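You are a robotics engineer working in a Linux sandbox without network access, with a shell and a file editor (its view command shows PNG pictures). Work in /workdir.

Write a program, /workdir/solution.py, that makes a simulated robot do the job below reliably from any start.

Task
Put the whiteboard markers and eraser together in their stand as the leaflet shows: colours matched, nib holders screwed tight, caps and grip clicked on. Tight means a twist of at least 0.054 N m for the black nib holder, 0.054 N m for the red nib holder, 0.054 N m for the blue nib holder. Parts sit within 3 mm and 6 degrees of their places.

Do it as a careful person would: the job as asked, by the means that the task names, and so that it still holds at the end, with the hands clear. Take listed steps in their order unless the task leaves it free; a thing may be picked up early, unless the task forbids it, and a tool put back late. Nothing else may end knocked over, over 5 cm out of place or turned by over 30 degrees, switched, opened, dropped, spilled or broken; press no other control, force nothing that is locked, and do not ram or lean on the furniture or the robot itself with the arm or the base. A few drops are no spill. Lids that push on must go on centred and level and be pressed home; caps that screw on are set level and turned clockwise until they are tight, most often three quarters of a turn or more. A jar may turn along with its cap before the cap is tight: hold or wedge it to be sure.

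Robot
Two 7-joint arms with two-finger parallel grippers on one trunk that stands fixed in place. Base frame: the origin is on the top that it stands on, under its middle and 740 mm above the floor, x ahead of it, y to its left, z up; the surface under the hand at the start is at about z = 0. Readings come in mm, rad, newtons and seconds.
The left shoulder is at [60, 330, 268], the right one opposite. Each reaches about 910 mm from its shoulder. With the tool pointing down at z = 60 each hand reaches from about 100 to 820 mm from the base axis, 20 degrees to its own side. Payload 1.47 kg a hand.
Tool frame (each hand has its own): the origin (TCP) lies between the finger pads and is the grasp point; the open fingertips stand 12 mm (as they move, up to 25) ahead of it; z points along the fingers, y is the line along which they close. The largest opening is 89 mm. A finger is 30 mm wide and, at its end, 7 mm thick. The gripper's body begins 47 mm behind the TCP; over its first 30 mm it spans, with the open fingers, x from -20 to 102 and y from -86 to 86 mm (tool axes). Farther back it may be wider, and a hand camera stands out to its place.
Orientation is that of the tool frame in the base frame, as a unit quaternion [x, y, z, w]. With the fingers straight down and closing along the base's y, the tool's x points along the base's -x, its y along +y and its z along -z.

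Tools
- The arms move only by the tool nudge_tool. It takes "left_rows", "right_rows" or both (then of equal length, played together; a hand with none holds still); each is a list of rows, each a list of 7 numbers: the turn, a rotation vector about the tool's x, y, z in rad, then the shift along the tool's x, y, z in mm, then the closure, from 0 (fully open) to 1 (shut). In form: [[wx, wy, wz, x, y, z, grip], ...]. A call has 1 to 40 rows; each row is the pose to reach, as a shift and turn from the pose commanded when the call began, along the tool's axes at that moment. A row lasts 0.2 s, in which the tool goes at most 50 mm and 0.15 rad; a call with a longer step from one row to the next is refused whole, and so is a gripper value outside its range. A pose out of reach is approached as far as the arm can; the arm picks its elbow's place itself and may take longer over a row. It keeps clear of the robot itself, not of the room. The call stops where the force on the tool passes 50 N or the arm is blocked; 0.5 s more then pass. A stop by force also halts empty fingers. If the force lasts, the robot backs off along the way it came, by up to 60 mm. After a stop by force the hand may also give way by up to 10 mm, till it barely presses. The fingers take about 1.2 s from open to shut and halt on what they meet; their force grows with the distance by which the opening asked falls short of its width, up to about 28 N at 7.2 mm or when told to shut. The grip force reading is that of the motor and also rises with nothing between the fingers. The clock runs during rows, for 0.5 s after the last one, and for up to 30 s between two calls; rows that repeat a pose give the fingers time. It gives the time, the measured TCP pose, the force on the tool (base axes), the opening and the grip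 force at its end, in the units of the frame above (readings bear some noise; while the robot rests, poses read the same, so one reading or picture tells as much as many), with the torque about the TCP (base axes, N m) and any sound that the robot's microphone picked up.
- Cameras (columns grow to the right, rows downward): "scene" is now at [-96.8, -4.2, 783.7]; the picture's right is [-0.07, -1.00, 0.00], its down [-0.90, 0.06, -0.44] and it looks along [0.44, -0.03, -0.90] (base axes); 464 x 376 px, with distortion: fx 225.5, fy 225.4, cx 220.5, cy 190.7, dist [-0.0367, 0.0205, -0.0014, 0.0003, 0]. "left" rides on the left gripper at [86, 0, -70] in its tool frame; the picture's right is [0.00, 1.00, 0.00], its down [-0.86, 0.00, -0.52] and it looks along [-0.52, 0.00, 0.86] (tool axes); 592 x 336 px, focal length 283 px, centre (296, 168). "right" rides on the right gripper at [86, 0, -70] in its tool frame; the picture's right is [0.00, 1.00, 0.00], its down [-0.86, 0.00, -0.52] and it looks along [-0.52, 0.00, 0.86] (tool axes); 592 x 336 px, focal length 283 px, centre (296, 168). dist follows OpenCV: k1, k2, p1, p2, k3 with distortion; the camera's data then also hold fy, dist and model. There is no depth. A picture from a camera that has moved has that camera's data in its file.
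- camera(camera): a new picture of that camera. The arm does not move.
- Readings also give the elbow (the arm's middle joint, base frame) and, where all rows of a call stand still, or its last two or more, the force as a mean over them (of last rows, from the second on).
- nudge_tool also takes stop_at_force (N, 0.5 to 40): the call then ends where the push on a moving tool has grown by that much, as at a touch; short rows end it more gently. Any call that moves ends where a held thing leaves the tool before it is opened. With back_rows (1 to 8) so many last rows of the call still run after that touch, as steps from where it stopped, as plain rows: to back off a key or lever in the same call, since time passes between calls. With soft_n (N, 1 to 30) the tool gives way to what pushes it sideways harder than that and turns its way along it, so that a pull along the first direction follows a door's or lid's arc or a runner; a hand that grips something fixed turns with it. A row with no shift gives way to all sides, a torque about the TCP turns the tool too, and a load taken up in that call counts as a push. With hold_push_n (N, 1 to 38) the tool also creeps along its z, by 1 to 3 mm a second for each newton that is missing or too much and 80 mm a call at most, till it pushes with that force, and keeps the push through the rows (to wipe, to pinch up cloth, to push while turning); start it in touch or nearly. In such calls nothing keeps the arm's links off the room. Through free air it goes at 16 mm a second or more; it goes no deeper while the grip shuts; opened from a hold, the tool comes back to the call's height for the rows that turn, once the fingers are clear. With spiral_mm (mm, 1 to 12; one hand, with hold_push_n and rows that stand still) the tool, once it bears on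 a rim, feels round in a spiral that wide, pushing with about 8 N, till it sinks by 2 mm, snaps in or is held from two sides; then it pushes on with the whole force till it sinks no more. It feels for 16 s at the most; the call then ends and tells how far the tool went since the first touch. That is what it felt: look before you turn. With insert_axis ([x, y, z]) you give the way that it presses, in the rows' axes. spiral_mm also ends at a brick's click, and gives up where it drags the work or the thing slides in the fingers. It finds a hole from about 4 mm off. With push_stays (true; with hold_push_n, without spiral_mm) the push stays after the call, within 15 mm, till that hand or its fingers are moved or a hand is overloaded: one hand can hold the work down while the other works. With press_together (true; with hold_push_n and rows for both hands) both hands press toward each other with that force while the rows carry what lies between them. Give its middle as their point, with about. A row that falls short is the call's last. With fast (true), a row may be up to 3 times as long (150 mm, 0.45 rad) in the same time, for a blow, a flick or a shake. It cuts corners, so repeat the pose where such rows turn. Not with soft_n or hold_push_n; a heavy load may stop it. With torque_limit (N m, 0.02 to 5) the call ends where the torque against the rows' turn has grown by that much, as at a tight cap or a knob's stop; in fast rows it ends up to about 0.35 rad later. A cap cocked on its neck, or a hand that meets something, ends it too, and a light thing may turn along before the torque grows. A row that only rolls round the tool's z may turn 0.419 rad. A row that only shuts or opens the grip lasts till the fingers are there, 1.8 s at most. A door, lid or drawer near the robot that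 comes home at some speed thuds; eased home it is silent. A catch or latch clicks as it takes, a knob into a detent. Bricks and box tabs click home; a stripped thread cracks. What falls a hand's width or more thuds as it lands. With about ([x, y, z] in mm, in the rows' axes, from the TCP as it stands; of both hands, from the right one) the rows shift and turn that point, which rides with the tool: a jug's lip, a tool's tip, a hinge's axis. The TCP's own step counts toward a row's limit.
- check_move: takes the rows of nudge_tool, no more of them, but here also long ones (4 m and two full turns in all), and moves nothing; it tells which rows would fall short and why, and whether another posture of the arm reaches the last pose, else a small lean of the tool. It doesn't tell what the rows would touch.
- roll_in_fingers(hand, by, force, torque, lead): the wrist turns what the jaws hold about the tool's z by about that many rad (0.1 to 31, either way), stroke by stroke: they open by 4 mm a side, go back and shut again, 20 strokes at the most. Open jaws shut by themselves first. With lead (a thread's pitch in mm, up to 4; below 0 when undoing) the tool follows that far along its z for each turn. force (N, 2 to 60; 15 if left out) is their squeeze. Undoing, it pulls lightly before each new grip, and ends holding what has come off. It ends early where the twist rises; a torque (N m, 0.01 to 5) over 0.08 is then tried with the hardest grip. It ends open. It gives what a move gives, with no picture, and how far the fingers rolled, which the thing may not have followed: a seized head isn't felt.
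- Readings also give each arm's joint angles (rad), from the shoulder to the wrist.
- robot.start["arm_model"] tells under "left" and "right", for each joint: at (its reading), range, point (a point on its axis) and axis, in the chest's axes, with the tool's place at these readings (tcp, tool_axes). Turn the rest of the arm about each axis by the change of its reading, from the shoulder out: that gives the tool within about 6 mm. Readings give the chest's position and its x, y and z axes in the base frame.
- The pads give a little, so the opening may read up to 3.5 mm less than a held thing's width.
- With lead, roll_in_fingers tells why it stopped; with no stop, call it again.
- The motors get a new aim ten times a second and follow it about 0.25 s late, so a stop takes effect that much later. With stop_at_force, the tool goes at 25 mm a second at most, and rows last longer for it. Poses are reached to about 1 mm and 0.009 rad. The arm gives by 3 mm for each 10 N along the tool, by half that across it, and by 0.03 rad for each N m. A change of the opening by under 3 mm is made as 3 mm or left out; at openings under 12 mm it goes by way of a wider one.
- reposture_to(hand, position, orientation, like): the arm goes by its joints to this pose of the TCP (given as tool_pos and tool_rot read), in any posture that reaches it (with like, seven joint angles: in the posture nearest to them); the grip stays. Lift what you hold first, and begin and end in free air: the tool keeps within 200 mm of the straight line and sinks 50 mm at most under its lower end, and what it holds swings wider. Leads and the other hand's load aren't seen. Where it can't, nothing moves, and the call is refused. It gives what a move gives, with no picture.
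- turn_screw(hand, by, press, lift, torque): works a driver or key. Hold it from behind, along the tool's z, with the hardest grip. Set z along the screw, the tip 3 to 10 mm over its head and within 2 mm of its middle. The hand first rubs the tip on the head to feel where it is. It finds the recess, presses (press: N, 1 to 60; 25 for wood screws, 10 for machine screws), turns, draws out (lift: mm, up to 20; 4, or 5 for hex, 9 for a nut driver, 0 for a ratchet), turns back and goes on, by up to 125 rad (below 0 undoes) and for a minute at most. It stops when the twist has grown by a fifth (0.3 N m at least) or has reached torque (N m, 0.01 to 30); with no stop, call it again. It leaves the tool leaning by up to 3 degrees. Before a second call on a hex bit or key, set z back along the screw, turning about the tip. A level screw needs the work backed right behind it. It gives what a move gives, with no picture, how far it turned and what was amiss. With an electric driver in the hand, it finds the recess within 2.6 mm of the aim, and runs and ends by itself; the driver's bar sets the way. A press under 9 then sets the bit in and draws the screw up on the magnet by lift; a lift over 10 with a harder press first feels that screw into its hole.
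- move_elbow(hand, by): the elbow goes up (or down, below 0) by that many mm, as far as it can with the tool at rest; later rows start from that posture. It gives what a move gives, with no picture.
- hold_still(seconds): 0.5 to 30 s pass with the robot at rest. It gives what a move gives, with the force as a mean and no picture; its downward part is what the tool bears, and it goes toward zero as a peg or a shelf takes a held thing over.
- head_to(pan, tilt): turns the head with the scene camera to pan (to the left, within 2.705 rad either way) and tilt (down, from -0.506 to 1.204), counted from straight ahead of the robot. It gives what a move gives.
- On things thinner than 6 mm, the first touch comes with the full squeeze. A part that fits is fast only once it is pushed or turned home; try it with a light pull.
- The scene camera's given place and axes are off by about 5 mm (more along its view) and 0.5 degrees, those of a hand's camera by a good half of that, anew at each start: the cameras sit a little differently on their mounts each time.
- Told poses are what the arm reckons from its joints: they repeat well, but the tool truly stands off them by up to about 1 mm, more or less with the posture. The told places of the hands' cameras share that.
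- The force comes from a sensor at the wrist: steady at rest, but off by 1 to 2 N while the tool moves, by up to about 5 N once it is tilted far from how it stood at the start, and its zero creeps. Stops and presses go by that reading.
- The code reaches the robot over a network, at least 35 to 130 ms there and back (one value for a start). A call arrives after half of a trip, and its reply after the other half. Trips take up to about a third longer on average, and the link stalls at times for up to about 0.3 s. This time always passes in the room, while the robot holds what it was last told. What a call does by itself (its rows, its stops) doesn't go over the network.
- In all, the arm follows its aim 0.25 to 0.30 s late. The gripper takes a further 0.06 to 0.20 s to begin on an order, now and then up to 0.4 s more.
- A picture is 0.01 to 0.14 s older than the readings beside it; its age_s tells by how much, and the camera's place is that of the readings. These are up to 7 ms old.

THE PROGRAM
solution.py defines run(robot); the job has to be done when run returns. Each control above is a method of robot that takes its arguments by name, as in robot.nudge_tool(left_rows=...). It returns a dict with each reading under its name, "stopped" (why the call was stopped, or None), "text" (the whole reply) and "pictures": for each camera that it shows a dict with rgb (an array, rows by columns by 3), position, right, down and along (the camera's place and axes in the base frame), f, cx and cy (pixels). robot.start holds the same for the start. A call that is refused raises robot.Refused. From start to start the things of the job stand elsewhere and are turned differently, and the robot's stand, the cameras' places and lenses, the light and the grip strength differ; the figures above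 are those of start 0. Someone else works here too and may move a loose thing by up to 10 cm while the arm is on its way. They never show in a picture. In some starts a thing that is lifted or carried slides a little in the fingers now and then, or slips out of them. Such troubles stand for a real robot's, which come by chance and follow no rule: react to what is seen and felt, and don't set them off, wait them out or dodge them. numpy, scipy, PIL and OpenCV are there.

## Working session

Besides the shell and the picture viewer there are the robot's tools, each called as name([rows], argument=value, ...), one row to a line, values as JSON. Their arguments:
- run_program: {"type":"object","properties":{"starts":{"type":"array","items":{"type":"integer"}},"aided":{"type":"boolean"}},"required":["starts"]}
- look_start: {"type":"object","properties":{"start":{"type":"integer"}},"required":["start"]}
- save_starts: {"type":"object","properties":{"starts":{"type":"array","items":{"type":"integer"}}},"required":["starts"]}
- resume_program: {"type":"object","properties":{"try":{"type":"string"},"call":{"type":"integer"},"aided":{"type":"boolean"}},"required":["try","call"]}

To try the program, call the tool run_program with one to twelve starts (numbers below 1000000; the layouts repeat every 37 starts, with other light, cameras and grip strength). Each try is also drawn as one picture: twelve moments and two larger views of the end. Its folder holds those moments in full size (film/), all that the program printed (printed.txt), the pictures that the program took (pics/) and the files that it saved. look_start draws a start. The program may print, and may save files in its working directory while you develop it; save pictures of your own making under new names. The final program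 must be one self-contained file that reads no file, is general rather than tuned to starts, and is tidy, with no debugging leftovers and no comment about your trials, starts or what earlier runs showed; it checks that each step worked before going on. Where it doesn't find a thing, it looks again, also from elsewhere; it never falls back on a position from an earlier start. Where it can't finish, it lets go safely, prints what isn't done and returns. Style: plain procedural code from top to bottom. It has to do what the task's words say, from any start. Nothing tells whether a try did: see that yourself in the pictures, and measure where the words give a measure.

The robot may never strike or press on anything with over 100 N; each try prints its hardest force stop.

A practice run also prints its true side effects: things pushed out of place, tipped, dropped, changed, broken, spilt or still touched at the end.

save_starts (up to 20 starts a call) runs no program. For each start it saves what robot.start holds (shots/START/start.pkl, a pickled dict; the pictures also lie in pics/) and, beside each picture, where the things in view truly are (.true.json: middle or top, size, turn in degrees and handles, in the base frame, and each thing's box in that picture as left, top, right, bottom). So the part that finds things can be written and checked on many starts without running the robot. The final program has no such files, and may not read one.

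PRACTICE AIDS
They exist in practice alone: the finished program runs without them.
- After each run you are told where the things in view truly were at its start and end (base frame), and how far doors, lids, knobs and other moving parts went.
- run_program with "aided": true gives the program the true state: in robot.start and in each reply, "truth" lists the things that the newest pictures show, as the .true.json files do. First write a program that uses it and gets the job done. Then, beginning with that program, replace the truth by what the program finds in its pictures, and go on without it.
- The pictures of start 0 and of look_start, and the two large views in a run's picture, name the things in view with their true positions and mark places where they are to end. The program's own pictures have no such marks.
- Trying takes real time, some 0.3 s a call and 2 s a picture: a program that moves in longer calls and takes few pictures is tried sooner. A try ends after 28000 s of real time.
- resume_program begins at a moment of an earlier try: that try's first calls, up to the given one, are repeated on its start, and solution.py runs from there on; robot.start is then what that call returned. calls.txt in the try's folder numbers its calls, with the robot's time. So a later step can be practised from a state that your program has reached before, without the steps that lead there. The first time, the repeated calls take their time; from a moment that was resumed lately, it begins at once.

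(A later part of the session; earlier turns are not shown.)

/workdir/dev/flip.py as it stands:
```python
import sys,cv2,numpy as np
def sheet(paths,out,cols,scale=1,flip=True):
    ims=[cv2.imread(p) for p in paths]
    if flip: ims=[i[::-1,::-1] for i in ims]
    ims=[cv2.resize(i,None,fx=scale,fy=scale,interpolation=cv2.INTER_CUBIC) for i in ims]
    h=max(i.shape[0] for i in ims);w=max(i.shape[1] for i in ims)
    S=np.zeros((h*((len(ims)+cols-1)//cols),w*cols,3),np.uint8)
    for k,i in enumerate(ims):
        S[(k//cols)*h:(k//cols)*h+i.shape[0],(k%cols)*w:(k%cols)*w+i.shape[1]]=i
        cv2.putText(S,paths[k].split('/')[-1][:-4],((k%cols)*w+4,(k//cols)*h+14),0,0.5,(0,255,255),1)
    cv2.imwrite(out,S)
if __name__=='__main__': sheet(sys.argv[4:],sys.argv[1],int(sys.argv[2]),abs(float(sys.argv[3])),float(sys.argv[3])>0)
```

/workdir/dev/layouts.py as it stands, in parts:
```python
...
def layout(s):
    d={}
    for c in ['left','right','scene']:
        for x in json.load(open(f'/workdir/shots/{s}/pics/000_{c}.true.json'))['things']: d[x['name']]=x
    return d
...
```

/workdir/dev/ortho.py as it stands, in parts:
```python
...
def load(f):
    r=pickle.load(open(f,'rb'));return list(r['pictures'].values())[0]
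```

View /workdir/view/a.png

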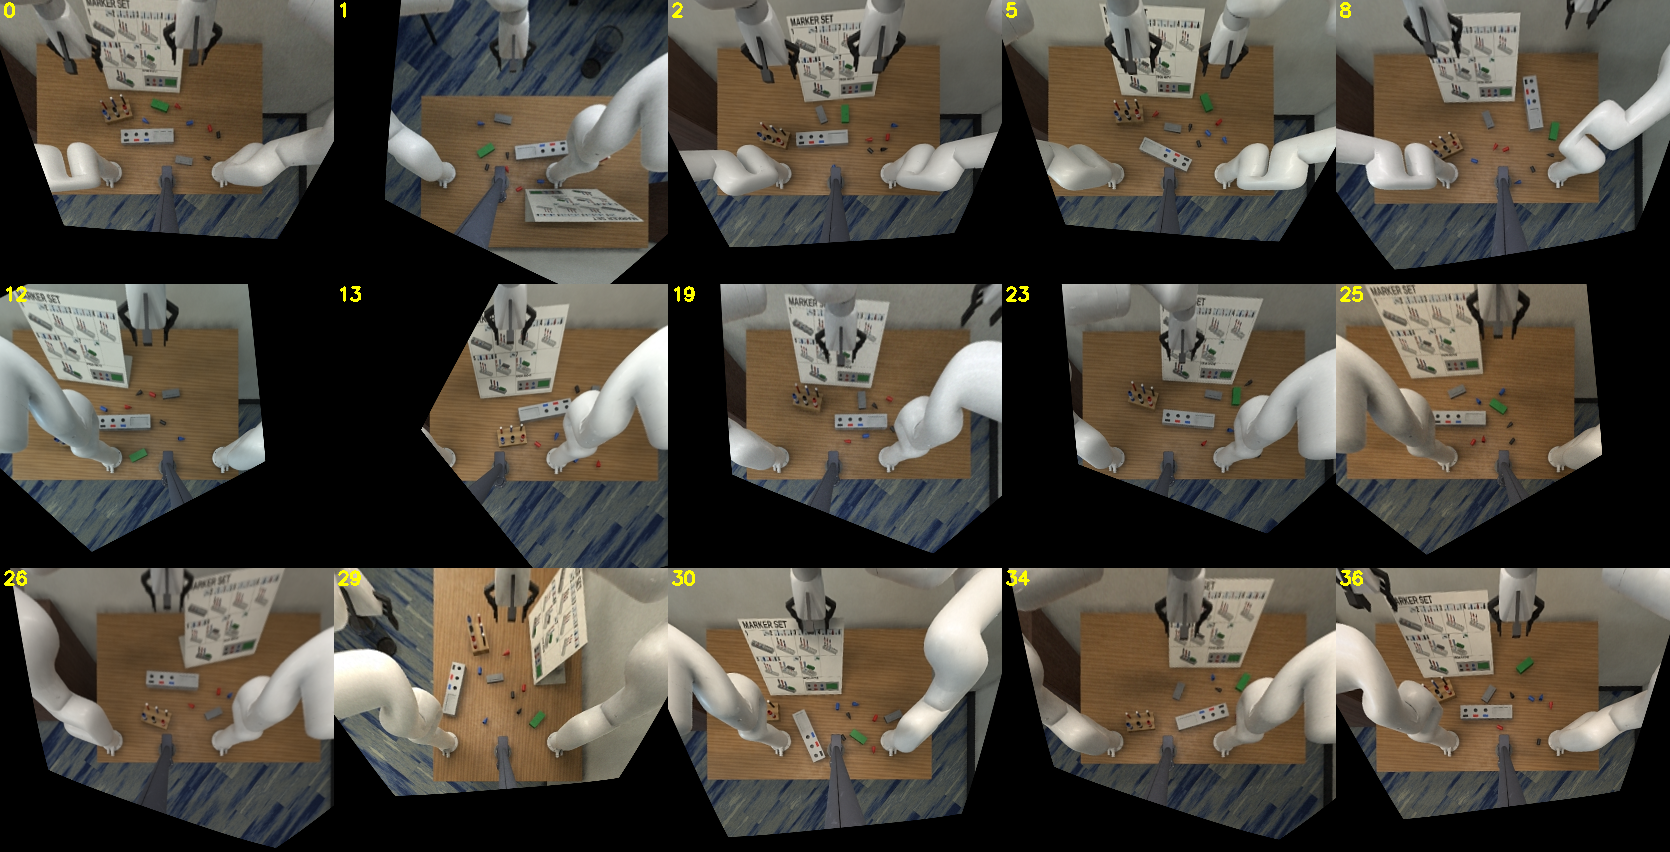

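```bash
cd /workdir; cat > src/10_geometry.py <<'EOF'
"""Puts the whiteboard markers and the eraser together in their stand.

Lengths are in mm, angles in rad, forces in N. A pose is a 4 x 4 matrix in the base frame. The pose
of a part has its origin in the middle of the end that goes down, and its z toward the other end.
"""
import itertools

import cv2
import numpy as np
from scipy.spatial.transform import Rotation

# ---------------------------------------------------------------------------------------- the set

COLOURS = ("black", "red", "blue")
# Round parts, as stacked pieces of (height, radius) rings.
PROFILE = {
    "barrel": [[(0, 10.5), (79, 10.5)], [(79, 8.5), (86, 8.5)]],
    "cartridge": [[(0, 6.0), (88, 6.0)]],
    "nib holder": [[(0, 10.5), (18, 10.5)], [(18, 7.0), (29, 7.0), (37, 3.0)], [(37, 2.6), (44, 1.2)]],
    "cap": [[(0, 10.5), (34.5, 10.5), (36, 9.0)]],
}
BLOCK = {"stand": (300, 76, 36), "rack": (160, 96, 30), "pad": (100, 44, 14), "grip": (100, 44, 20)}
SOCKETS = {"black": (-120, 8), "red": (-62, 8), "blue": (-4, 8)}
LABEL_ROW, LABEL_SIZE, SOCKET_RADIUS = -24, (30, 14), 11.1
TRAY, TRAY_SIZE = (88, 0), (102, 46)
SEAT = {"barrel": 8, "cartridge": 12, "nib holder": 88, "cap": 105, "pad": 31, "grip": 45}
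RACK_ROWS = {"barrel": -28, "cartridge": 28}
RACK_COLUMNS, RACK_FLOOR = (-55, 0, 55), 5
NIB_DROOP = np.radians(15)
LEAFLET_WIDTH, LEAFLET_FOOT, LEAFLET_TOP = 420, 193, (153, 265)

# -------------------------------------------------------------------------------------- the robot

HANDS = ("left", "right")
OTHER = {"left": "right", "right": "left"}
SIDE = {"left": 1, "right": -1}
SHOULDER = {"left": np.array([60.0, 330, 268]), "right": np.array([60.0, -330, 268])}
JOINT_SIGNS = {"left": np.array([-1.0, 1, -1, 1, -1, 1, -1]), "right": np.ones(7)}
LOWEST = np.array([-3.054, -2.024, -3.054, -0.052, -3.054, -1.658, -3.054])
HIGHEST = np.array([3.054, 2.059, 3.054, 3.159, 3.054, 3.106, 3.054])
OFFSETS = np.array([[0, 0, 0], [0, 0, 0], [0, 0, 293], [52.5, 0, 0], [-77.5, 0, 342.5], [0, 0, 0],
                    [-76, 0, 97], [0, 0, 149.8]])
FLANGE = np.diag([-1.0, -1, 1])
# Balls that cover the right arm: link, x, y, z, radius. The left arm is its mirror image.
ARM_BALLS = np.array([
    [0, 0, 0, -225, 52], [0, 0, 0, -180, 49], [0, 0, 0, -135, 49], [0, 0, -8, -90, 48],
    [0, 0, -18, -45, 45], [0, 0, -10, 0, 48], [1, 0, 70, 0, 50], [1, 0, 80, 60, 42],
    [1, 0, 70, 125, 50], [1, 0, 10, 130, 50], [1, 0, 0, 180, 46], [2, 0, 0, -70, 46],
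    [2, 22, 14, -38, 45], [2, 52, 20, 0, 47], [3, 0, -55, 0, 48], [3, -38, -68, 40, 40],
    [3, -77, -58, 88, 44], [3, -77, -5, 95, 45], [3, -77, 0, 150, 43], [4, 0, 0, -150, 42],
    [4, 0, -22, -110, 40], [4, 0, -50, -72, 32], [4, 0, -58, -36, 32], [4, 0, -48, 0, 40],
    [5, 0, 0, 0, 41], [5, -40, 0, 0, 41], [5, -76, 0, 0, 44], [5, -76, 0, 45, 44],
    [5, -76, 0, 82, 46]], float)
# Balls that cover the gripper's body and camera, in the tool frame: x, y, z, radius.
PALM_BALLS = np.array([[0, -22, -72, 31], [0, 22, -72, 31], [0, -15, -112, 38], [0, 15, -112, 38],
                       [-38, 0, -92, 23], [-38, 0, -110, 23], [58, 0, -98, 14], [93, 0, -82, 20]], float)
FULLY_OPEN = 88.7
UP = np.array([0.0, 0, 1])

# ------------------------------------------------------------------------- what the program knows

now = {}      # the latest readings
opening = {}  # hand -> the opening that was last asked of it
held = {}     # hand -> (name of the part, its pose in the tool frame)
things = {}   # name -> pose
room = {}     # table (outline) and wall (solid)
done = []     # the parts that are in their places
chance = np.random.default_rng(0)


def kind_of(name):
    return name.split(" ", 1)[1] if name.startswith(COLOURS) else name


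def colour_of(name):
    return {"pad": "grey", "grip": "green"}.get(name, name.split(" ")[0])


def length_of(name):
    kind = kind_of(name)
    return PROFILE[kind][-1][-1][0] if kind in PROFILE else BLOCK[kind][2]


def thickness_of(name):
    kind = kind_of(name)
    return 2 * PROFILE[kind][0][0][1] if kind in PROFILE else BLOCK[kind][1]


# --------------------------------------------------------------------------------------- geometry

def rotation_z(angle):
    c, s, o = np.cos(angle), np.sin(angle), np.zeros(np.shape(angle))
    return np.stack([c, -s, o, s, c, o, o, o, o + 1], -1).reshape(np.shape(angle) + (3, 3))


def rotation_y(angle):
    c, s, o = np.cos(angle), np.sin(angle), np.zeros(np.shape(angle))
    return np.stack([c, o, s, o, o + 1, o, -s, o, c], -1).reshape(np.shape(angle) + (3, 3))


def frame(position=(0, 0, 0), rotation=np.eye(3)):
    pose = np.eye(4)
    pose[:3, :3], pose[:3, 3] = rotation, position
    return pose


def shift(x=0.0, y=0.0, z=0.0):
    return frame((x, y, z))


def spin(angle):
    return frame(rotation=rotation_z(angle))


def tip_over(angle):
    return frame(rotation=rotation_y(angle))


def inverse(pose):
    return frame(-pose[:3, :3].T @ pose[:3, 3], pose[:3, :3].T)


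def carry(pose, points):
    return np.asarray(points, float) @ pose[:3, :3].T + pose[:3, 3]


def turn_between(a, b):
    """The rotation vector from pose a to pose b, in a's axes."""
    return Rotation.from_matrix(a[:3, :3].T @ b[:3, :3]).as_rotvec()


def distance(a, b):
    return np.linalg.norm(a[:3, 3] - b[:3, 3])


def heading_of(vector):
    return np.arctan2(vector[1], vector[0])


def pointing_down(point, heading, lean=0.0):
    """A tool pose whose camera faces the heading; the fingers lean that way by lean."""
    return frame(point, rotation_z(heading) @ rotation_y(-lean) @ np.diag([-1.0, 1, -1]))


def is_upright(pose):
    return pose[2, 2] > 0.9


def middle_of(name, pose=None):
    return carry(things[name] if pose is None else pose, (0, 0, length_of(name) / 2))


def lying(name, point, heading):
    """The pose of a part at rest on the table, its middle over the point."""
    kind = kind_of(name)
    if kind in BLOCK:
        return shift(point[0], point[1]) @ spin(heading)
    droop, height = (NIB_DROOP, 9.1) if kind == "nib holder" else (0.0, thickness_of(name) / 2)
    return (shift(point[0], point[1], height) @ spin(heading) @ tip_over(np.pi / 2 + droop)
            @ shift(z=-length_of(name) / 2))


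def seat_of(name):
    """The pose in which a part has to end."""
    kind = kind_of(name)
    return things["stand"] @ shift(*(SOCKETS[colour_of(name)] if kind in PROFILE else TRAY), SEAT[kind])


# ------------------------------------------------------------------------------------- kinematics

def forward(hand, joints):
    """Origins and axes of the seven links and the tool, for one posture or many."""
    q = np.asarray(joints, float) * JOINT_SIGNS[hand]
    axes = np.broadcast_to(np.eye(3), q.shape[:-1] + (3, 3))
    origin, origins, frames = SHOULDER[hand], [], []
    for i in range(7):
        origin = origin + axes @ OFFSETS[i]
        axes = axes @ (rotation_y if i % 2 else rotation_z)(q[..., i])
        origins.append(origin)
        frames.append(axes)
    origins.append(origin + axes @ OFFSETS[7])
    frames.append(axes @ FLANGE)
    return np.stack(origins, -2), np.stack(frames, -3)


def tool_at(hand, joints):
    origins, frames = forward(hand, joints)
    return frame(origins[7], frames[7])


def wrap(angle, lowest=-np.pi):
    return (angle - lowest) % (2 * np.pi) + lowest


def postures(hand, pose, reserve=0.12):
    """The postures that reach a pose, in closed form for each angle of the last joint."""
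    q7 = np.radians(np.arange(-174, 175, 2.0))
    wrist_axes = pose[:3, :3] @ FLANGE @ rotation_z(-q7)
    wrist = carry(pose, -OFFSETS[7]) - wrist_axes @ OFFSETS[6] - SHOULDER[hand]
    upper_arm, forearm = OFFSETS[2] + OFFSETS[3], OFFSETS[4]
    a, b = np.linalg.norm(upper_arm), np.linalg.norm(forearm)
    bend = ((wrist ** 2).sum(1) - a * a - b * b) / (2 * a * b)
    q4 = np.arccos(np.clip(bend, -1, 1)) + np.arcsin(upper_arm[0] / a) - np.arcsin(forearm[0] / b)
    from_elbow = rotation_y(-q4) @ upper_arm + forearm
    from_wrist = np.einsum("nji,nj->ni", wrist_axes, wrist)
    swing = from_elbow[:, 2] / np.hypot(from_wrist[:, 0], from_wrist[:, 2])
    possible = (bend > -1) & (bend < 0.96) & (abs(swing) < 1)
    found = []
    for wrist_flip in (1, -1):
        q6 = np.arctan2(-from_wrist[:, 0], from_wrist[:, 2]) + wrist_flip * np.arccos(np.clip(swing, -1, 1))
        q6 = wrap(q6, -2.4)
        rolled = np.einsum("nij,nj->ni", rotation_y(q6), from_wrist)
        q5 = wrap(heading_of(from_elbow.T) - heading_of(rolled.T))
        axes = wrist_axes @ rotation_y(-q6) @ rotation_z(-q5) @ rotation_y(-q4)
        for flip in (1, -1):
            q1 = np.arctan2(flip * axes[:, 1, 2], flip * axes[:, 0, 2])
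            q2 = flip * np.arccos(np.clip(axes[:, 2, 2], -1, 1))
            q3 = np.arctan2(flip * axes[:, 2, 1], -flip * axes[:, 2, 0])
            found.append(np.stack([q1, q2, q3, q4, q5, q6, q7], -1)[possible])
    found = np.vstack(found) * JOINT_SIGNS[hand]
    return found[((found > LOWEST + reserve) & (found < HIGHEST - reserve)).all(1)]


def strain(hand, many):
    """How awkward postures are: near the joints' ends, twisted, stretched, or with a low elbow."""
    used = (2 * many - LOWEST - HIGHEST) / (HIGHEST - LOWEST)
    elbow_height = forward(hand, many)[0][:, 3, 2]
    return ((used ** 6).sum(1) + 0.15 * (used[:, [0, 2, 4]] ** 2).sum(1) + ((565 - elbow_height) / 220) ** 2
            + np.clip(0.5 - many[:, 5], 0, 1) + 2 * np.clip(1.15 - many[:, 3], 0, 1))


EOF
cat > src/20_clearance.py <<'EOF'
# -------------------------------------------------------------------------------------- clearance
# A solid is a box with rounded edges, packed as one row: middle, axes, half sizes, radius.

def solid(pose, half, radius=0.0):
    return np.concatenate([pose[:3, 3], pose[:3, :3].ravel(), half, [radius]])


def rod(start, end, radius):
    start, end = np.array(start, float), np.array(end, float)
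    along = end - start
    axes = rotation_z(heading_of(along)) @ rotation_y(np.arctan2(np.hypot(*along[:2]), along[2]))
    return solid(frame((start + end) / 2, axes), (0, 0, np.linalg.norm(along) / 2), radius)


def gaps(points, solids):
    """Signed distances, points by solids."""
    axes = solids[:, 3:12].reshape(-1, 3, 3)
    local = points @ np.hstack(axes) - np.einsum("mi,mij->mj", solids[:, :3], axes).ravel()
    over = abs(local).reshape(len(points), -1, 3) - solids[:, 12:15]
    deepest = np.maximum(np.maximum(over[..., 0], over[..., 1]), over[..., 2])
    outside = np.maximum(over, 0)
    return np.sqrt(np.einsum("nmi,nmi->nm", outside, outside)) + np.minimum(deepest, 0) - solids[:, 15]


MAST = np.array([rod((-3, 0, 120), (-175, 0, 780), 20), solid(shift(-2, 0, 22), (16, 16, 0), 27),
                 rod((-2, 0, 40), (-2, 0, 85), 36), solid(shift(-12, 0, 110), (78, 16, 6), 8),
                 solid(shift(-145, 0, 790), (30, 30, 10), 50)])
FEET = np.array([part for x, y, _ in SHOULDER.values()
                 for part in (solid(shift(x, y, -30), (12, 12, 0), 56), rod((x, y, 25), (x - 85, y, 25), 24))])
TABLE_TOP = solid(shift(z=-500), (5000, 5000, 500))


def solids_of(name):
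    kind, pose = kind_of(name), things[name]
    if kind == "leaflet":
        depth, height = LEAFLET_TOP
        board = pose @ shift(depth / 2, 0, height / 2) @ tip_over(np.arctan2(depth, height))
        return [solid(board, (3, LEAFLET_WIDTH / 2, np.hypot(depth, height) / 2), 8),
                solid(pose @ shift(0.75 * LEAFLET_FOOT, 0, 60), (LEAFLET_FOOT / 4, LEAFLET_WIDTH / 2, 60), 8)]
    if kind in BLOCK:
        half = np.array(BLOCK[kind]) / 2
        return [solid(pose @ shift(z=half[2]), half, 4 if kind == "rack" else 1.5)]
    radius = thickness_of(name) / 2
    return [solid(pose @ shift(z=length_of(name) / 2), (0, 0, length_of(name) / 2 - radius / 2), radius + 1.5)]


def obstacles(skip=()):
    rows = [row for name in things if name not in skip for row in solids_of(name)]
    return np.array(rows + [TABLE_TOP] + room.get("walls", []))


def fingertips(width):
    """How far the fingertips stand ahead of the TCP."""
    return np.interp(width, (0, 21, 45, 62, FULLY_OPEN), (24.7, 25.3, 23.6, 20.9, 12.5))


def hand_balls(width, load=None):
    """Balls over the gripper and its load, in the tool frame: x, y, z, radius, room to keep."""
    tips, half = fingertips(width), width / 2
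    finger = [(x, half + 3.5, tips - 3.5, 3.5, 0) for x in (-11.5, -4, 4, 11.5)]
    finger += [(x, half + 4, tips - 11, 4, 0) for x in (-11, 0, 11)]
    finger += [(x, half + 6, tips - back, 6.5, 1) for x in (-9, 9) for back in (22, 33, 44)]
    root = np.array([0, half + 13, tips - 54, 13, 3])
    knuckle = np.array([0, 43 + 0.37 * width, -37 - 0.35 * width, 13, 3])
    finger = np.array(finger + [root, (root + knuckle) / 2, knuckle])
    balls = [np.c_[PALM_BALLS, np.full(len(PALM_BALLS), 5)], finger, finger * (1, -1, 1, 1, 1)]
    if load:
        name, grasp = load
        if kind_of(name) in BLOCK:
            radius, spots = 10, [(x, y, 10) for x in (-41, -14, 14, 41) for y in (-13, 13)]
        else:
            radius = thickness_of(name) / 2
            spots = [(0, 0, z) for z in np.linspace(radius, length_of(name) - radius, 6)]
        balls.append(np.c_[carry(grasp, spots), np.tile((radius, 0), (len(spots), 1))])
    return np.vstack(balls)


def hand_room(pose, balls, solids):
    """The least gap between the gripper alone and the solids, the mast and the arms' feet."""
    points = carry(pose, balls[:, :3])
    gap = gaps(points, np.vstack([solids, MAST, FEET])) - (balls[:, 3] + balls[:, 4])[:, None]
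    return gap.min()


def arm_balls(hand, many, balls):
    """The centres (postures by balls by 3), radii and links of the balls over an arm and its hand."""
    origins, frames = forward(hand, many)
    links = np.r_[ARM_BALLS[:, 0], np.full(len(balls), 7)].astype(int)
    local = np.vstack([ARM_BALLS[:, 1:4] * (1, -SIDE[hand], 1), balls[:, :3]])
    centres = origins[:, links] + np.einsum("nbij,bj->nbi", frames[:, links], local)
    return centres, np.r_[ARM_BALLS[:, 4], balls[:, 3]], links


def arm_solids(hand, joints=None, column_only=False):
    balls = np.vstack([PALM_BALLS, [(0, y, z, 36) for y in (-42, 42) for z in (-50, -8)]])
    posture = joints_of(hand) if joints is None else joints
    centres, radii, links = arm_balls(hand, posture[None], balls)
    return np.array([solid(frame(centre), (0, 0, 0), radius)
                     for centre, radius, link in zip(centres[0], radii, links) if link == 0 or not column_only])


def least_gap(centres, radii, solids):
    """For each posture, the least gap between its balls and the solids."""
    middle = centres.mean(0)
    reach = np.linalg.norm(centres - middle, axis=2).max(0) + radii + 40
    close = gaps(middle, solids) < reach[:, None]
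    if not close.any():
        return np.full(len(centres), 40.0)
    chosen = close.any(1)
    gap = gaps(centres[:, chosen].reshape(-1, 3), solids[close.any(0)]).min(1)
    return np.minimum((gap.reshape(len(centres), -1) - radii[chosen]).min(1), 40)


def clearance(hand, many, balls, solids, other_arm):
    """For each posture, the room that is left beyond the margins, to the room and to the robot."""
    centres, radii, links = arm_balls(hand, many, balls)
    margins = np.r_[np.where(ARM_BALLS[:, 0] > 1, LINK_MARGIN, 0), balls[:, 4]]
    moving, outer = links > 0, links > 2
    to_room = least_gap(centres[:, moving], (radii + margins)[moving], solids)
    to_robot = least_gap(centres[:, moving], radii[moving], np.vstack([MAST, FEET, other_arm]))
    first, second = np.nonzero((links[:, None] - links[None] >= 3) & outer[:, None] & (radii[:, None] + 6 * links[None] < 99))
    apart = np.linalg.norm(centres[:, first] - centres[:, second], axis=2) - radii[first] - radii[second]
    return np.minimum(to_room, np.minimum(to_robot, apart.min(1)) - BODY_MARGIN)


LINK_MARGIN, BODY_MARGIN = 15, 8


EOF
cat > src/30_motion.py <<'EOF'
# ----------------------------------------------------------------------------------------- motion

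def ask(robot, control, **arguments):
    """Call a control and keep its readings; None if it is refused."""
    try:
        reply = getattr(robot, control)(**arguments)
    except robot.Refused as why:
        note("refused", control, why)  # dbg
        return None
    now.update({key: value for key, value in reply.items() if key != "pictures"})
    return reply


def joints_of(hand):
    return np.array(now[hand + "_joint angles"], float)


def tool_of(hand):
    return frame(now[hand + "_tool_pos"], Rotation.from_quat(now[hand + "_tool_rot"]).as_matrix())


def width_of(hand):
    return now[hand + "_grip_width"]


def force_on(hand):
    return np.array(now[hand + "_wrist_force"], float)


def balls_of(hand):
    return hand_balls(width_of(hand), held.get(hand))


def row(hand, turn=(0, 0, 0), move=(0, 0, 0)):
    return [float(value) for value in (*turn, *move, np.clip(1 - opening[hand] / FULLY_OPEN, 0, 1))]


def nudge(robot, hand, rows, **options):
    return ask(robot, "nudge_tool", **{hand + "_rows": rows}, **options)


def set_fingers(robot, hand, width):
    opening[hand] = width
    nudge(robot, hand, [row(hand)])


def glide(robot, hand, pose, step=25.0, **options):
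    """One straight move of the tool; tells whether it ran to its end."""
    here = tool_of(hand)
    turn, move = turn_between(here, pose), carry(inverse(here), pose[:3, 3])
    count = int(np.clip(np.ceil(max(np.linalg.norm(move) / step, np.linalg.norm(turn) / 0.12)), 1, 40))
    reply = nudge(robot, hand, [row(hand, turn * k / count, move * k / count) for k in range(1, count + 1)], **options)
    return bool(reply) and not reply["stopped"]


def is_at(hand, pose, within=1.0):
    here = tool_of(hand)
    return distance(here, pose) < within and np.linalg.norm(turn_between(here, pose)) < within / 60


def settle(robot, hand, pose, within=0.4, **options):
    """Go straight to a pose and take out what the move left over."""
    for _ in range(3):
        if is_at(hand, pose, within):
            return True
        if not glide(robot, hand, pose, **options):
            return False
    return is_at(hand, pose, 2 * within + 1)


def find_way(hand, goal, solids, other_arm):
    """Postures that lead from the present one to the goal along free straight lines, or None."""
    start, balls = joints_of(hand), balls_of(hand)
    ends = np.minimum(clearance(hand, np.array([start, goal]), balls, solids, other_arm), 0) - 1
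    weights = np.array([1, 1, 0.8, 0.8, 0.5, 0.5, 0.25])

    def free(a, b):
        count = int(np.linalg.norm((b - a) * weights) / 0.035) + 2
        for stride in (5, 1):
            way = a + np.linspace(0, 1, count)[::-stride, None] * (b - a)
            from_ends = np.linalg.norm((way[:, None] - [start, goal]) * weights, axis=2)
            wanted = np.minimum((ends + 60 * from_ends).min(1), 15)
            if (clearance(hand, way, balls, solids, other_arm) < wanted).any():
                return False
        return True

    if free(start, goal):
        return [goal]
    trees = [[[start]], [[goal]]]
    for attempt in range(500):
        grown, met = trees[attempt % 2], trees[1 - attempt % 2]
        base = grown[chance.integers(len(grown))][-1]
        above = postures(hand, shift(*chance.normal((0, 0, 130), 50)) @ tool_at(hand, base))
        if len(above) and attempt % 6 < 4:
            sample = above[np.argmin(np.linalg.norm(above - base - chance.normal(0, 0.2, 7), axis=1))]
        else:
            sample = base + chance.random() * (met[0][0] - base) * 0.6 + chance.normal(0, 0.2, 7) / weights
            sample = np.clip(sample, LOWEST + 0.1, HIGHEST - 0.1)
        branch = min(grown, key=lambda way: np.linalg.norm((way[-1] - sample) * weights))
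        if not free(branch[-1], sample):
            continue
        grown.append(branch + [sample])
        for twig in sorted(met, key=lambda way: np.linalg.norm((way[-1] - sample) * weights))[:2]:
            if free(sample, twig[-1]):
                way = (grown[-1] + twig[::-1])[::1 - 2 * (attempt % 2)]
                short, i = [], 0
                while i < len(way) - 1:
                    i = next(j for j in range(len(way) - 1, i, -1) if j == i + 1 or free(way[i], way[j]))
                    short.append(way[i])
                return short
    return None


def follow(robot, hand, goal):
    """Bring the arm into a posture, in steps short enough for it to keep to the planned way."""
    limits = np.array([0.8, 0.7, 0.9, 0.9, 1.1, 1.1, 2.0])
    for _ in range(4):
        if abs(joints_of(hand) - goal).max() < 0.02:
            return True
        way = find_way(hand, goal, obstacles(), arm_solids(OTHER[hand]))
        if way is None:
            note("no way", hand, joints_of(hand), goal)  # dbg
            return False
        steps = []
        for a, b in zip([joints_of(hand)] + way, way):
            steps += list(np.linspace(a, b, int((abs(b - a) / limits).max()) + 2)[1:])
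        for posture in steps:
            pose = tool_at(hand, posture)
            reply = ask(robot, "reposture_to", hand=hand, position=pose[:3, 3].tolist(),
                        orientation=Rotation.from_matrix(pose[:3, :3]).as_quat().tolist(), like=posture.tolist())
            if reply is None or reply["stopped"] or abs(joints_of(hand) - posture).max() > 0.3:
                note("off the way", hand, reply and reply["stopped"], posture, joints_of(hand))  # dbg
                break
        else:
            return True
        if is_at(hand, tool_at(hand, goal), 3):
            return True
    return False


def rest_postures(hand):
    """Postures that keep an idle arm high and turned away from the work, the best first."""
    return [np.array([swing, lean, 0, 1.55, 0, 1.45 - lean, joints_of(hand)[6]])
            for swing in (-1.6, -2.1, -1.2, -2.6, -2.9, -0.8, -0.4, 0.0) for lean in (0.1, -0.25)]


def stand_aside(robot, hand, needed=()):
    """Rest an arm where it leaves room for the postures that the other arm needs."""
    other, choices = OTHER[hand], rest_postures(hand)
    column = arm_solids(other, column_only=True)
    free = clearance(hand, np.array(choices), balls_of(hand), obstacles(), column) > 20
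    choices = [posture for posture, fits in zip(choices, free) if fits]
    choices.sort(key=lambda posture: abs(posture - joints_of(hand)).max() > 0.3)
    if len(needed):
        centres, radii, _ = arm_balls(other, np.array(needed), balls_of(other))
        choices.sort(key=lambda posture: -min(least_gap(centres, radii, arm_solids(hand, posture)).min(), 30))
    return any(abs(posture - joints_of(hand)).max() < 0.3 or follow(robot, hand, posture) for posture in choices[:3])


def travel(robot, hand, chain):
    """Go to the first posture of a chain, with the other arm clear of all of it."""
    stand_aside(robot, OTHER[hand], chain)
    return follow(robot, hand, chain[0])


def reach(hand, poses, balls, solids, start=None):
    """The easiest chain of like postures through the poses, as (cost, chain), or None."""
    options = [postures(hand, pose) for pose in poses]
    if not all(len(many) for many in options):
        return None
    chains = [options[-1]]
    for many, pose, later in zip(options[-2::-1], poses[-2::-1], poses[:0:-1]):
        apart = np.linalg.norm(chains[0][:, None] - many[None], axis=2)
        allowed = 0.25 + distance(pose, later) / 130 + 1.5 * np.linalg.norm(turn_between(pose, later))
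        alike = apart.min(1) < allowed
        chains = [many[apart.argmin(1)[alike]]] + [chain[alike] for chain in chains]
    if not len(chains[0]):
        return None
    start = joints_of(hand) if start is None else start
    costs = (strain(hand, chains[0]) + strain(hand, chains[-1])) / 2 + 0.06 * np.linalg.norm(chains[0] - start, axis=1)
    order = np.argsort(costs)
    order = order[costs[order] < 3.5]
    order = order[np.unique((np.linspace(0, 1, 20) ** 2 * (len(order) - 1)).astype(int))] if len(order) else order
    column = arm_solids(OTHER[hand], column_only=True)
    for many in chains[::-1]:
        if len(order):
            spare = clearance(hand, many[order], balls, solids, column)
            costs[order] += 0.02 * np.clip(15 - spare, 0, None)
            order = order[spare > 0]
    if not len(order):
        return None
    best = order[np.argmin(costs[order])]
    return costs[best], [many[best] for many in chains]


EOF
cat > src/05_debug.py <<'EOF'
import pickle, time, sys  # dbg
import numpy as np  # dbg
np.set_printoptions(precision=2, suppress=True, linewidth=200)  # dbg
LOG = open("log.txt", "w")  # dbg
def note(*words): print("%6.1f" % now.get("time", 0), *words, file=LOG, flush=True)  # dbg
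EOF
cat > dev/truthlib.py <<'EOF'
def truth_name(n):
    n=n.replace('marker ','').replace('ink ','').replace('felt ','').replace('eraser ','').replace('refill ','')
    return n
def truth_pose(t):
    n=truth_name(t['name']);c=t['centre'];y=np.radians(t['yaw']);k=kind_of(n)
    if k=='leaflet': return n,shift(c[0],c[1])@spin(y+np.pi/2)@shift(-96.5)
    if k in BLOCK or t['tilt']<30: return n,shift(c[0],c[1],t['foot_top_z'][0])@spin(y)
    return n,lying(n,c,y+(np.pi if k=='cap' else 0))
def load_truth(ts):
    return dict(truth_pose(t) for t in ts)
EOF
python3 - <<'EOF'
import sys;sys.path.insert(0,'/workdir/dev')
from layouts import layout
import numpy as np
for s in (0,2,4,14,18,22,27,32):
    d=layout(s);r=d['refill rack'];a=np.radians(r['yaw']);R=np.array([[np.cos(a),np.sin(a)],[-np.sin(a),np.cos(a)]])
    print(s,[(n[:3]+n[-3:],np.round(R@(np.array(t['centre'][:2])-r['centre'][:2])).tolist()) for n,t in d.items() if 'barrel' in n or 'cartr' in n])
EOF
```

```text
0 [('blarel', [-0.0, -28.0]), ('bladge', [55.0, 28.0]), ('redrel', [55.0, -28.0]), ('reddge', [-55.0, 28.0]), ('blurel', [-55.0, -28.0]), ('bludge', [0.0, 28.0])]
2 [('blarel', [-0.0, -28.0]), ('bladge', [56.0, 27.0]), ('redrel', [55.0, -29.0]), ('reddge', [-54.0, 28.0]), ('blurel', [-55.0, -27.0]), ('bludge', [0.0, 28.0])]
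4 [('blarel', [0.0, -28.0]), ('bladge', [55.0, 29.0]), ('redrel', [55.0, -27.0]), ('reddge', [-55.0, 28.0]), ('blurel', [-55.0, -28.0]), ('bludge', [0.0, 28.0])]
14 [('blarel', [-0.0, -28.0]), ('bladge', [55.0, 28.0]), ('redrel', [55.0, -28.0]), ('reddge', [-55.0, 28.0]), ('blurel', [-55.0, -28.0]), ('bludge', [0.0, 28.0])]
18 [('blarel', [0.0, -28.0]), ('bladge', [55.0, 29.0]), ('redrel', [55.0, -27.0]), ('reddge', [-55.0, 28.0]), ('blurel', [-55.0, -27.0]), ('bludge', [0.0, 29.0])]
22 [('blarel', [-0.0, -28.0]), ('bladge', [55.0, 28.0]), ('redrel', [55.0, -28.0]), ('reddge', [-55.0, 28.0]), ('blurel', [-55.0, -28.0]), ('bludge', [0.0, 28.0])]
27 [('blarel', [-1.0, -28.0]), ('bladge', [55.0, 28.0]), ('redrel', [54.0, -28.0]), ('reddge', [-55.0, 28.0]), ('blurel', [-56.0, -28.0]), ('bludge', [-0.0, 28.0])]
32 [('blarel', [-0.0, -29.0]), ('bladge', [55.0, 28.0]), ('redrel', [54.0, -28.0]), ('reddge', [-55.0, 27.0]), ('blurel', [-55.0, -28.0]), ('bludge', [0.0, 27.0])]
```

```bash
cd /workdir; cat src/10_geometry.py src/05_debug.py src/20_clearance.py src/30_motion.py dev/truthlib.py > solution.py; cat >> solution.py <<'EOF'
def parts_gap(h):
    c,r,l=arm_balls(h,joints_of(h)[None],balls_of(h));c=c[0];mv=l>0
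    out={}
    for nm,S in(('mast',MAST),('feet',FEET),('other',arm_solids(OTHER[h]))):
        g=gaps(c[mv],S)-r[mv][:,None];i,j=np.unravel_index(g.argmin(),g.shape);out[nm]=(round(g.min()),int(i+6),int(j))
    f,s=np.nonzero((l[:,None]-l[None]>=3));g=np.linalg.norm(c[f]-c[s],axis=1)-r[f]-r[s];k=g.argmin();out['self']=(round(g.min()),int(f[k]),int(s[k]))
    return {k:v for k,v in out.items() if v[0]<60}
def run(robot):
    now.update(robot.start);things.update(load_truth(robot.start['truth']))
    things['leaflet']=shift(604,-14)@spin(np.radians(4))@shift(-96.5)
    room['walls']=[solid(shift(1330),(500,5000,5000))]
    for h in HANDS: opening[h]=40;set_fingers(robot,h,40)
    D=np.radians
    tests=[('left',(60,150,130),D(0),0,(0,0,130)),('left',(60,150,130),D(90),0,(0,0,130)),('left',(60,150,130),D(-120),0,(0,0,130)),('left',(0,160,30),D(0),0,(0,0,30)),('left',(0,160,30),D(-90),0,(0,0,30)),
      ('right',(150,-60,60),D(0),0,(0,0,60)),('right',(150,-60,60),D(180),0,(0,0,60)),('right',(130,-110,60),D(135),.6,(0,0,60)),
      ('right',(290,-330,90),D(0),0,(60,-330,90)),('right',(290,-330,90),D(180),0,(60,-330,90)),('right',(290,-330,90),D(90),0,(60,-330,90)),('right',(290,-330,90),D(180),.6,(60,-330,90)),('right',(100,-560,50),D(90),.4,(60,-330,50)),
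      ('left',(290,-330,70),D(180),0,(60,-330,70)),('left',(290,-330,70),D(0),0,(60,-330,70)),('left',(100,-150,70),D(-90),0,(60,-330,70))]
    for h,p,hd,ln,to in tests:
        P=pointing_down(p,hd,ln);t=time.process_time();r=reach(h,[P],balls_of(h),obstacles());t1=time.process_time()-t
        if r is None: note('unreachable',h,p,hd,ln);continue
        ok=travel(robot,h,r[1]);note(h,p,round(hd,2),ln,'ok',ok,'cost %.2f'%r[0],'err',joints_of(h)-r[1][0],'cpu %.2f %.2f'%(t1,time.process_time()-t))
        if not ok: continue
        q0=joints_of(h);d=np.array(to)-np.array(p,float);d*=(1-50/np.linalg.norm(d))
        glide(robot,h,shift(*d)@P,step=8);e=tool_of(h)
        note('   at',e[:3,3],'turn',turn_between(P,e),'q0',q0,'q',joints_of(h),parts_gap(h),force_on(h),now['stopped'],[l for l in now['text'].split('\n') if not l.startswith(('left','right','chest','head','time','truth'))])
        settle(robot,h,P);note('   back',joints_of(h)-q0)
EOF
```

```text
(no output)
```

run_program(starts=[2], aided=true)

```text
start 2: the program ran to its end; ended at 192 s after 117 calls; force stops 0; side effects: none; picture: runs/016_start2/film.png
truly, at the start (base frame, mm): marker stand middle [262.0, 80.0, 18.0], turned -87.0 degrees; black marker barrel middle [245.0, 366.0, 48.0], turned -106.0 degrees; black ink cartridge middle [283.0, 297.0, 49.0], turned -106.0 degrees; red marker barrel middle [229.0, 313.0, 48.0], turned -106.0 degrees; red ink cartridge middle [314.0, 402.0, 49.0], turned -106.0 degrees; blue marker barrel middle [261.0, 418.0, 48.0], turned -106.0 degrees; blue ink cartridge middle [299.0, 350.0, 49.0], turned -106.0 degrees; felt pad middle [411.0, 86.0, 9.0], turned -159.0 degrees; black nib holder middle [204.0, -290.0, 9.0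], turned -76.0 degrees; black marker cap middle [195.0, -205.0, 11.0], turned -133.0 degrees; red nib holder middle [261.0, -195.0, 9.0], turned 86.0 degrees; red marker cap middle [273.0, -307.0, 11.0], turned -6.0 degrees; blue nib holder middle [343.0, -353.0, 9.0], turned -92.0 degrees; eraser grip middle [413.0, -55.0, 10.0], turned 1.0 degrees; leaflet middle [604.0, -14.0, 133.0], turned -86.0 degrees; refill rack middle [272.0, 358.0, 15.0], turned -106.0 degrees
truly, at the end (base frame, mm): marker stand middle [262.0, 80.0, 18.0], turned -87.0 degrees; black ink cartridge middle [283.0, 297.0, 49.0], turned -106.0 degrees; red ink cartridge middle [314.0, 402.0, 49.0], turned -106.0 degrees; blue marker barrel middle [261.0, 418.0, 48.0], turned -106.0 degrees; blue ink cartridge middle [299.0, 350.0, 49.0], turned -106.0 degrees; felt pad middle [411.0, 86.0, 9.0], turned -159.0 degrees; blue nib holder middle [343.0, -353.0, 9.0], turned -92.0 degrees; eraser grip middle [413.0, -55.0, 10.0], turned 1.0 degrees
```

```bash
cd /workdir; cut -c1-420 runs/016_start2/log.txt
```

```text
  18.7 left (60, 150, 130) 0.0 0 ok True cost 2.13 err [-0.01 -0.02  0.    0.01  0.02 -0.01 -0.03] cpu 0.01 0.19
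  22.1    at [ 22.3  54.6 128.9] turn [ 0.    0.   -0.01] q0 [ 0.43 -0.58  0.81  2.72 -2.62 -0.91  0.81] q [ 0.   -0.41  1.45  2.38 -2.6  -0.89  1.09] {'mast': (2, 56, 2)} [ 0.2  0.  -0.2] None []
  25.3    back [ 0.01  0.01  0.02 -0.01 -0.01  0.01  0.03]
  25.3 refused reposture_to it found no way there; nothing moved
  25.3 off the way left None [ 0.41 -0.58  0.83  2.72 -2.61 -0.92  2.37] [ 0.44 -0.56  0.83  2.71 -2.63 -0.91  0.84]
  25.3 refused reposture_to it found no way there; nothing moved
  25.3 off the way left None [ 0.41 -0.58  0.83  2.72 -2.61 -0.92  2.37] [ 0.44 -0.56  0.83  2.71 -2.63 -0.91  0.84]
  25.3 refused reposture_to it found no way there; nothing moved
  25.3 off the way left None [ 0.41 -0.58  0.83  2.72 -2.61 -0.92  2.37] [ 0.44 -0.56  0.83  2.71 -2.63 -0.91  0.84]
  25.3 refused reposture_to it found no way there; nothing moved
  25.3 off the way left None [ 0.41 -0.58  0.83  2.72 -2.61 -0.92  2.37] [ 0.44 -0.56  0.83  2.71 -2.63 -0.91  0.84]
  25.3 left (60, 150, 130) 1.57 0 ok False cost 2.27 err [ 0.02  0.02  0.   -0.01 -0.02  0.01 -1.53] cpu 0.01 0.08
  32.5 left (60, 150, 130) -2.09 0 ok True cost 1.92 err [ 0.  0. -0.  0. -0.  0.  0.] cpu 0.01 0.06
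  35.7    at [ 22.6  56.5 129.8] turn [ 0.  0. -0.] q0 [ 0.35 -0.62  0.86  2.73 -2.56 -0.94 -1.36] q [-0.01 -0.52  1.4   2.4  -2.49 -0.95 -1.14] {'mast': (-3, 33, 0)} [ 0.3  0.1 -0.5] None []
  38.9    back [ 0.01  0.01 -0.   -0.   -0.01  0.01  0.01]
  46.0 left (0, 160, 30) 0.0 0 ok True cost 1.92 err [-0.    0.01  0.01 -0.   -0.01  0.01  0.01] cpu 0.01 0.34
  48.2    at [ -0.5 103.8  30.3] turn [-0.  0. -0.] q0 [ 0.24 -0.47  1.36  2.86 -2.23 -0.59  0.75] q [-0.09 -0.53  1.65  2.67 -2.19 -0.66  0.74] {'mast': (-4, 68, 2), 'self': (51, 19, 8)} [ 0.   0.1 -0.3] None []
  51.4    back [ 0.04  0.08 -0.02 -0.02 -0.11  0.06  0.13]
  55.2 left (0, 160, 30) -1.57 0 ok True cost 1.89 err [-0.    0.    0.01 -0.   -0.    0.    0.01] cpu 0.01 0.04
  57.8    at [ 0.4 89.7 30. ] turn [-0.  0.  0.] q0 [ 0.26 -0.43  1.36  2.85 -2.28 -0.56 -0.76] q [-0.18 -0.51  1.73  2.62 -2.23 -0.66 -0.8 ] {'mast': (-3, 22, 0)} [ 0.   0.1 -0.3] None []
  59.0    back [ 0.01  0.02 -0.02  0.   -0.01  0.01  0.  ]
  77.0 right (150, -60, 60) 0.0 0 ok True cost 0.62 err [ 0.   -0.   -0.01  0.   -0.    0.   -0.  ] cpu 0.01 0.55
  79.5    at [ 80.2 -32.3  59.6] turn [ 0. -0. -0.] q0 [ 1.03 -0.29  0.24  2.89  0.14  0.53 -1.99] q [ 1.15 -0.24  0.4   2.85  0.18  0.53 -1.77] {'mast': (-18, 30, 3)} [ 0.3  0.4 -0.6] None []
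  83.3    back [ 0.    0.01  0.    0.   -0.   -0.01  0.01]
  89.4 right (150, -60, 60) 3.14 0 ok True cost 0.51 err [ 0.01  0.01 -0.01 -0.   -0.02 -0.01  0.01] cpu 0.01 0.05
  92.4    at [ 69.5 -27.7  60.4] turn [ 0.  0. -0.] q0 [ 0.37 -0.45  1.01  2.85  0.66  0.64  0.78] q [ 0.49 -0.46  1.18  2.79  0.72  0.67  1.02] {'mast': (-23, 29, 3), 'self': (38, 19, 8)} [ 0.5  0.2 -0.2] None []
  95.4    back [ 0.02 -0.   -0.01  0.01 -0.01 -0.    0.02]
 101.4 right (130, -110, 60) 2.36 0.6 ok True cost 2.12 err [-0.    0.03  0.01  0.01 -0.05 -0.01  0.06] cpu 0.01 0.07
 104.6    at [ 58.9 -49.6  59.8] turn [ 0. -0.  0.] q0 [-0.76  0.94  1.65  2.72  2.44 -0.55 -0.85] q [-0.41  0.7   1.69  2.71  2.55 -0.28 -0.59] {'mast': (16, 37, 1), 'self': (43, 26, 6)} [ 0.   0.3 -0.5] None []
 107.5    back [ 0. -0.  0. -0.  0.  0. -0.]
 115.0 refused reposture_to it found no way there; nothing moved
 115.0 off the way right None [-0.74 -0.91  0.91  2.98  0.82  1.02  2.55] [-0.92 -0.93  0.76  2.55  0.6   1.4   2.62]
 115.0 refused reposture_to it found no way there; nothing moved
 115.0 off the way right None [-0.74 -0.91  0.91  2.98  0.82  1.02  2.55] [-0.92 -0.93  0.76  2.55  0.6   1.4   2.62]
 115.0 refused reposture_to it found no way there; nothing moved
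 115.0 off the way right None [-0.74 -0.91  0.91  2.98  0.82  1.02  2.55] [-0.92 -0.93  0.76  2.55  0.6   1.4   2.62]
 115.0 refused reposture_to it found no way there; nothing moved
 115.0 off the way right None [-0.74 -0.91  0.91  2.98  0.82  1.02  2.55] [-0.92 -0.93  0.76  2.55  0.6   1.4   2.62]
 115.0 right (290, -330, 90) 0.0 0 ok False cost 1.37 err [-0.18 -0.01 -0.15 -0.43 -0.23  0.38  0.07] cpu 0.01 0.15
 120.1 right (290, -330, 90) 3.14 0 ok True cost 0.83 err [ 0.01  0.01 -0.02  0.   -0.01 -0.    0.01] cpu 0.01 0.04
 123.6    at [ 208.3 -329.9   90.2] turn [-0.  0. -0.] q0 [-0.38 -0.71  0.48  3.02  0.44  0.82 -0.3 ] q [ 0.84 -2.02 -1.13  3.16 -1.13  2.01  0.86] {'self': (32, 34, 4)} [ 0.3  0.4 -0.6] None []
 126.5    back [ 1.54 -0.96 -1.72 -0.11 -1.7   0.92  1.25]
 129.3 right (290, -330, 90) 1.57 0 ok True cost 0.83 err [ 0.03 -0.01 -0.04 -0.   -0.03  0.01  0.03] cpu 0.01 0.04
 132.3    at [ 205.6 -329.6   91.4] turn [-0.01 -0.    0.  ] q0 [ 0.34 -0.7  -0.43  3.03 -0.38  0.8   1.84] q [ 0.83 -2.02 -1.12  3.16 -1.1   2.01  2.43] {'self': (26, 52, 2)} [-0.1  0.3 -0.5] None []
 133.7    back [ 0.81 -0.89 -0.8  -0.11 -0.86  0.87  0.66]
 138.9 right (290, -330, 90) 3.14 0.6 ok True cost 0.27 err [-0.02  0.    0.02  0.    0.   -0.    0.  ] cpu 0.01 0.06
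 142.9    at [ 167.9 -330.9   90.5] turn [-0.  0.  0.] q0 [ 0.69 -0.06 -0.69  2.54 -0.04  1.24  0.04] q [ 0.51 -0.58 -0.58  2.94 -0.25  1.33  0.25] {'self': (38, 53, 1)} [ 1.   0.6 -0.8] None []
 146.9    back [-0.04  0.    0.04 -0.01  0.    0.01 -0.  ]
 150.1 right (100, -560, 50) 1.57 0.4 ok True cost 0.25 err [ 0.01  0.   -0.02 -0.    0.    0.   -0.01] cpu 0.01 0.05
 154.7    at [  75.3 -417.7   49.5] turn [-0.  0.  0.] q0 [-0.46 -0.19 -1.02  2.72 -0.13  0.93  0.24] q [-0.86 -1.04 -0.99  3.16 -0.73  1.35  0.62] {'feet': (27, 37, 2), 'self': (14, 37, 0)} [ 0.6 -0.3 -0.4] None []
 158.2    back [ 0.36 -0.34 -0.4  -0.02 -0.4   0.11  0.34]
 170.9 left (290, -330, 70) 3.14 0 ok True cost 1.40 err [-0.01 -0.    0.02  0.   -0.02  0.    0.01] cpu 0.01 0.18
 172.7    at [ 249.3 -329.6   70.1] turn [ 0.  0. -0.] q0 [ 1.19  1.02  0.08  0.95 -0.07  1.18  1.27] q [ 1.24  0.95  0.09  1.08 -0.07  1.12  1.33] {'other': (23, 26, 7)} [ 0.2 -0.3 -0.3] None []
 174.5    back [ 0.  0.  0. -0.  0.  0.  0.]
 179.6 left (290, -330, 70) 0.0 0 ok True cost 1.42 err [-0.    0.    0.01  0.   -0.01 -0.    0.  ] cpu 0.01 0.05
 181.4    at [ 247.4 -330.    69.8] turn [ 0. -0.  0.] q0 [ 1.16  1.02  0.16  0.95 -0.14  1.18 -1.85] q [ 1.2   0.95  0.17  1.08 -0.15  1.12 -1.78] {'other': (22, 26, 7)} [ 0.4 -0.2 -0.6] None []
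 182.4    back [-0.01 -0.    0.01  0.   -0.01  0.    0.  ]
 187.1 left (100, -150, 70) -1.57 0 ok True cost 0.73 err [ 0.01  0.   -0.   -0.01  0.    0.01 -0.  ] cpu 0.01 0.16
 189.3    at [  86.9 -207.1   70.2] turn [ 0.   -0.01  0.  ] q0 [ 0.38  0.68  1.19  2.12 -0.82  0.92 -2.65] q [ 0.58  0.79  1.09  1.9  -0.84  1.   -2.65] {'other': (22, 34, 3)} [ 0.2 -0.1 -0.2] None []
 192.0    back [-0.01 -0.01  0.    0.01  0.   -0.02 -0.  ]
```

```bash
cd /workdir; cat > /tmp/t.py <<'EOF'
src=open('/workdir/solution.py').read().replace('open("log.txt", "w")','sys.stdout');exec(src)
import pickle
now.update(pickle.load(open('/workdir/shots/2/start.pkl','rb')))
for h,q in(('left',[0.41,-0.58,0.83,2.72,-2.61,-0.92,2.37]),('left',[0.41,-0.58,0.83,2.72,-2.61,-0.92,1.6]),('left',[0.44,-0.56,0.83,2.71,-2.63,-0.91,0.84]),('right',[-0.74,-0.91,0.91,2.98,0.82,1.02,2.55]),('right',[-0.92,-0.93,0.76,2.55,0.6,1.4,2.62])):
    now[h+'_joint angles']=q;now[h+'_grip_width']=40;print(h,tool_at(h,q)[:3,3],parts_gap(h))
print(len(ARM_BALLS))
EOF
python3 /tmp/t.py
```

```text
left [ 59.47 151.98 129.4 ] {'self': (13, 34, 6)}
left [ 59.47 151.98 129.4 ] {'mast': (47, 36, 0), 'self': (21, 32, 6)}
left [ 57.49 150.69 129.34] {'self': (21, 32, 6)}
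right [ 289.91 -328.89   90.02] {'self': (22, 19, 8)}
right [ 350.37 -311.    230.94] {}
29
```

```bash
cd /workdir; python3 - <<'EOF'
import cv2,numpy as np,pickle
ims=[]
for s in (0,5,9,29):
    st=pickle.load(open(f'shots/{s}/start.pkl','rb'));im=st['pictures']['right']['rgb'][::-1,::-1,::-1]
    ims.append(cv2.resize((255*(im[0:140,50:230]/255.)**.55).astype(np.uint8),None,fx=2.5,fy=2.5,interpolation=cv2.INTER_CUBIC))
a=np.hstack(ims)
import glob
print(glob.glob('runs/00[67]_start2/*.png'),glob.glob('runs/013_start2/*.png'))
cv2.imwrite('view/a.png',a)
EOF
python3 dev/flip.py view/b.png 3 1 runs/014_start2/c[1-6].png $(ls runs/006_start2/*.png runs/007_start2/*.png runs/013_start2/*.png| grep -v film | head -9)
```

```text
['runs/006_start2/blueink_pre.png', 'runs/006_start2/blackmar_pre.png', 'runs/006_start2/redink_pre.png', 'runs/006_start2/redmar_pre.png', 'runs/006_start2/blackink_pre.png', 'runs/006_start2/bluemar_pre.png', 'runs/006_start2/after.png', 'runs/006_start2/film.png', 'runs/007_start2/n3.png', 'runs/007_start2/n4.png', 'runs/007_start2/n7.png', 'runs/007_start2/n5.png', 'runs/007_start2/n1.png', 'runs/007_start2/n2.png', 'runs/007_start2/n6.png', 'runs/007_start2/n0.png', 'runs/007_start2/film.png'] ['runs/013_start2/e2.png', 'runs/013_start2/c4.png', 'runs/013_start2/c2.png', 'runs/013_start2/f2.png', 'runs/013_start2/c1.png', 'runs/013_start2/c3.png', 'runs/013_start2/f1.png', 'runs/013_start2/e3.png', 'runs/013_start2/c5.png', 'runs/013_start2/film.png', 'runs/013_start2/e1.png']
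```

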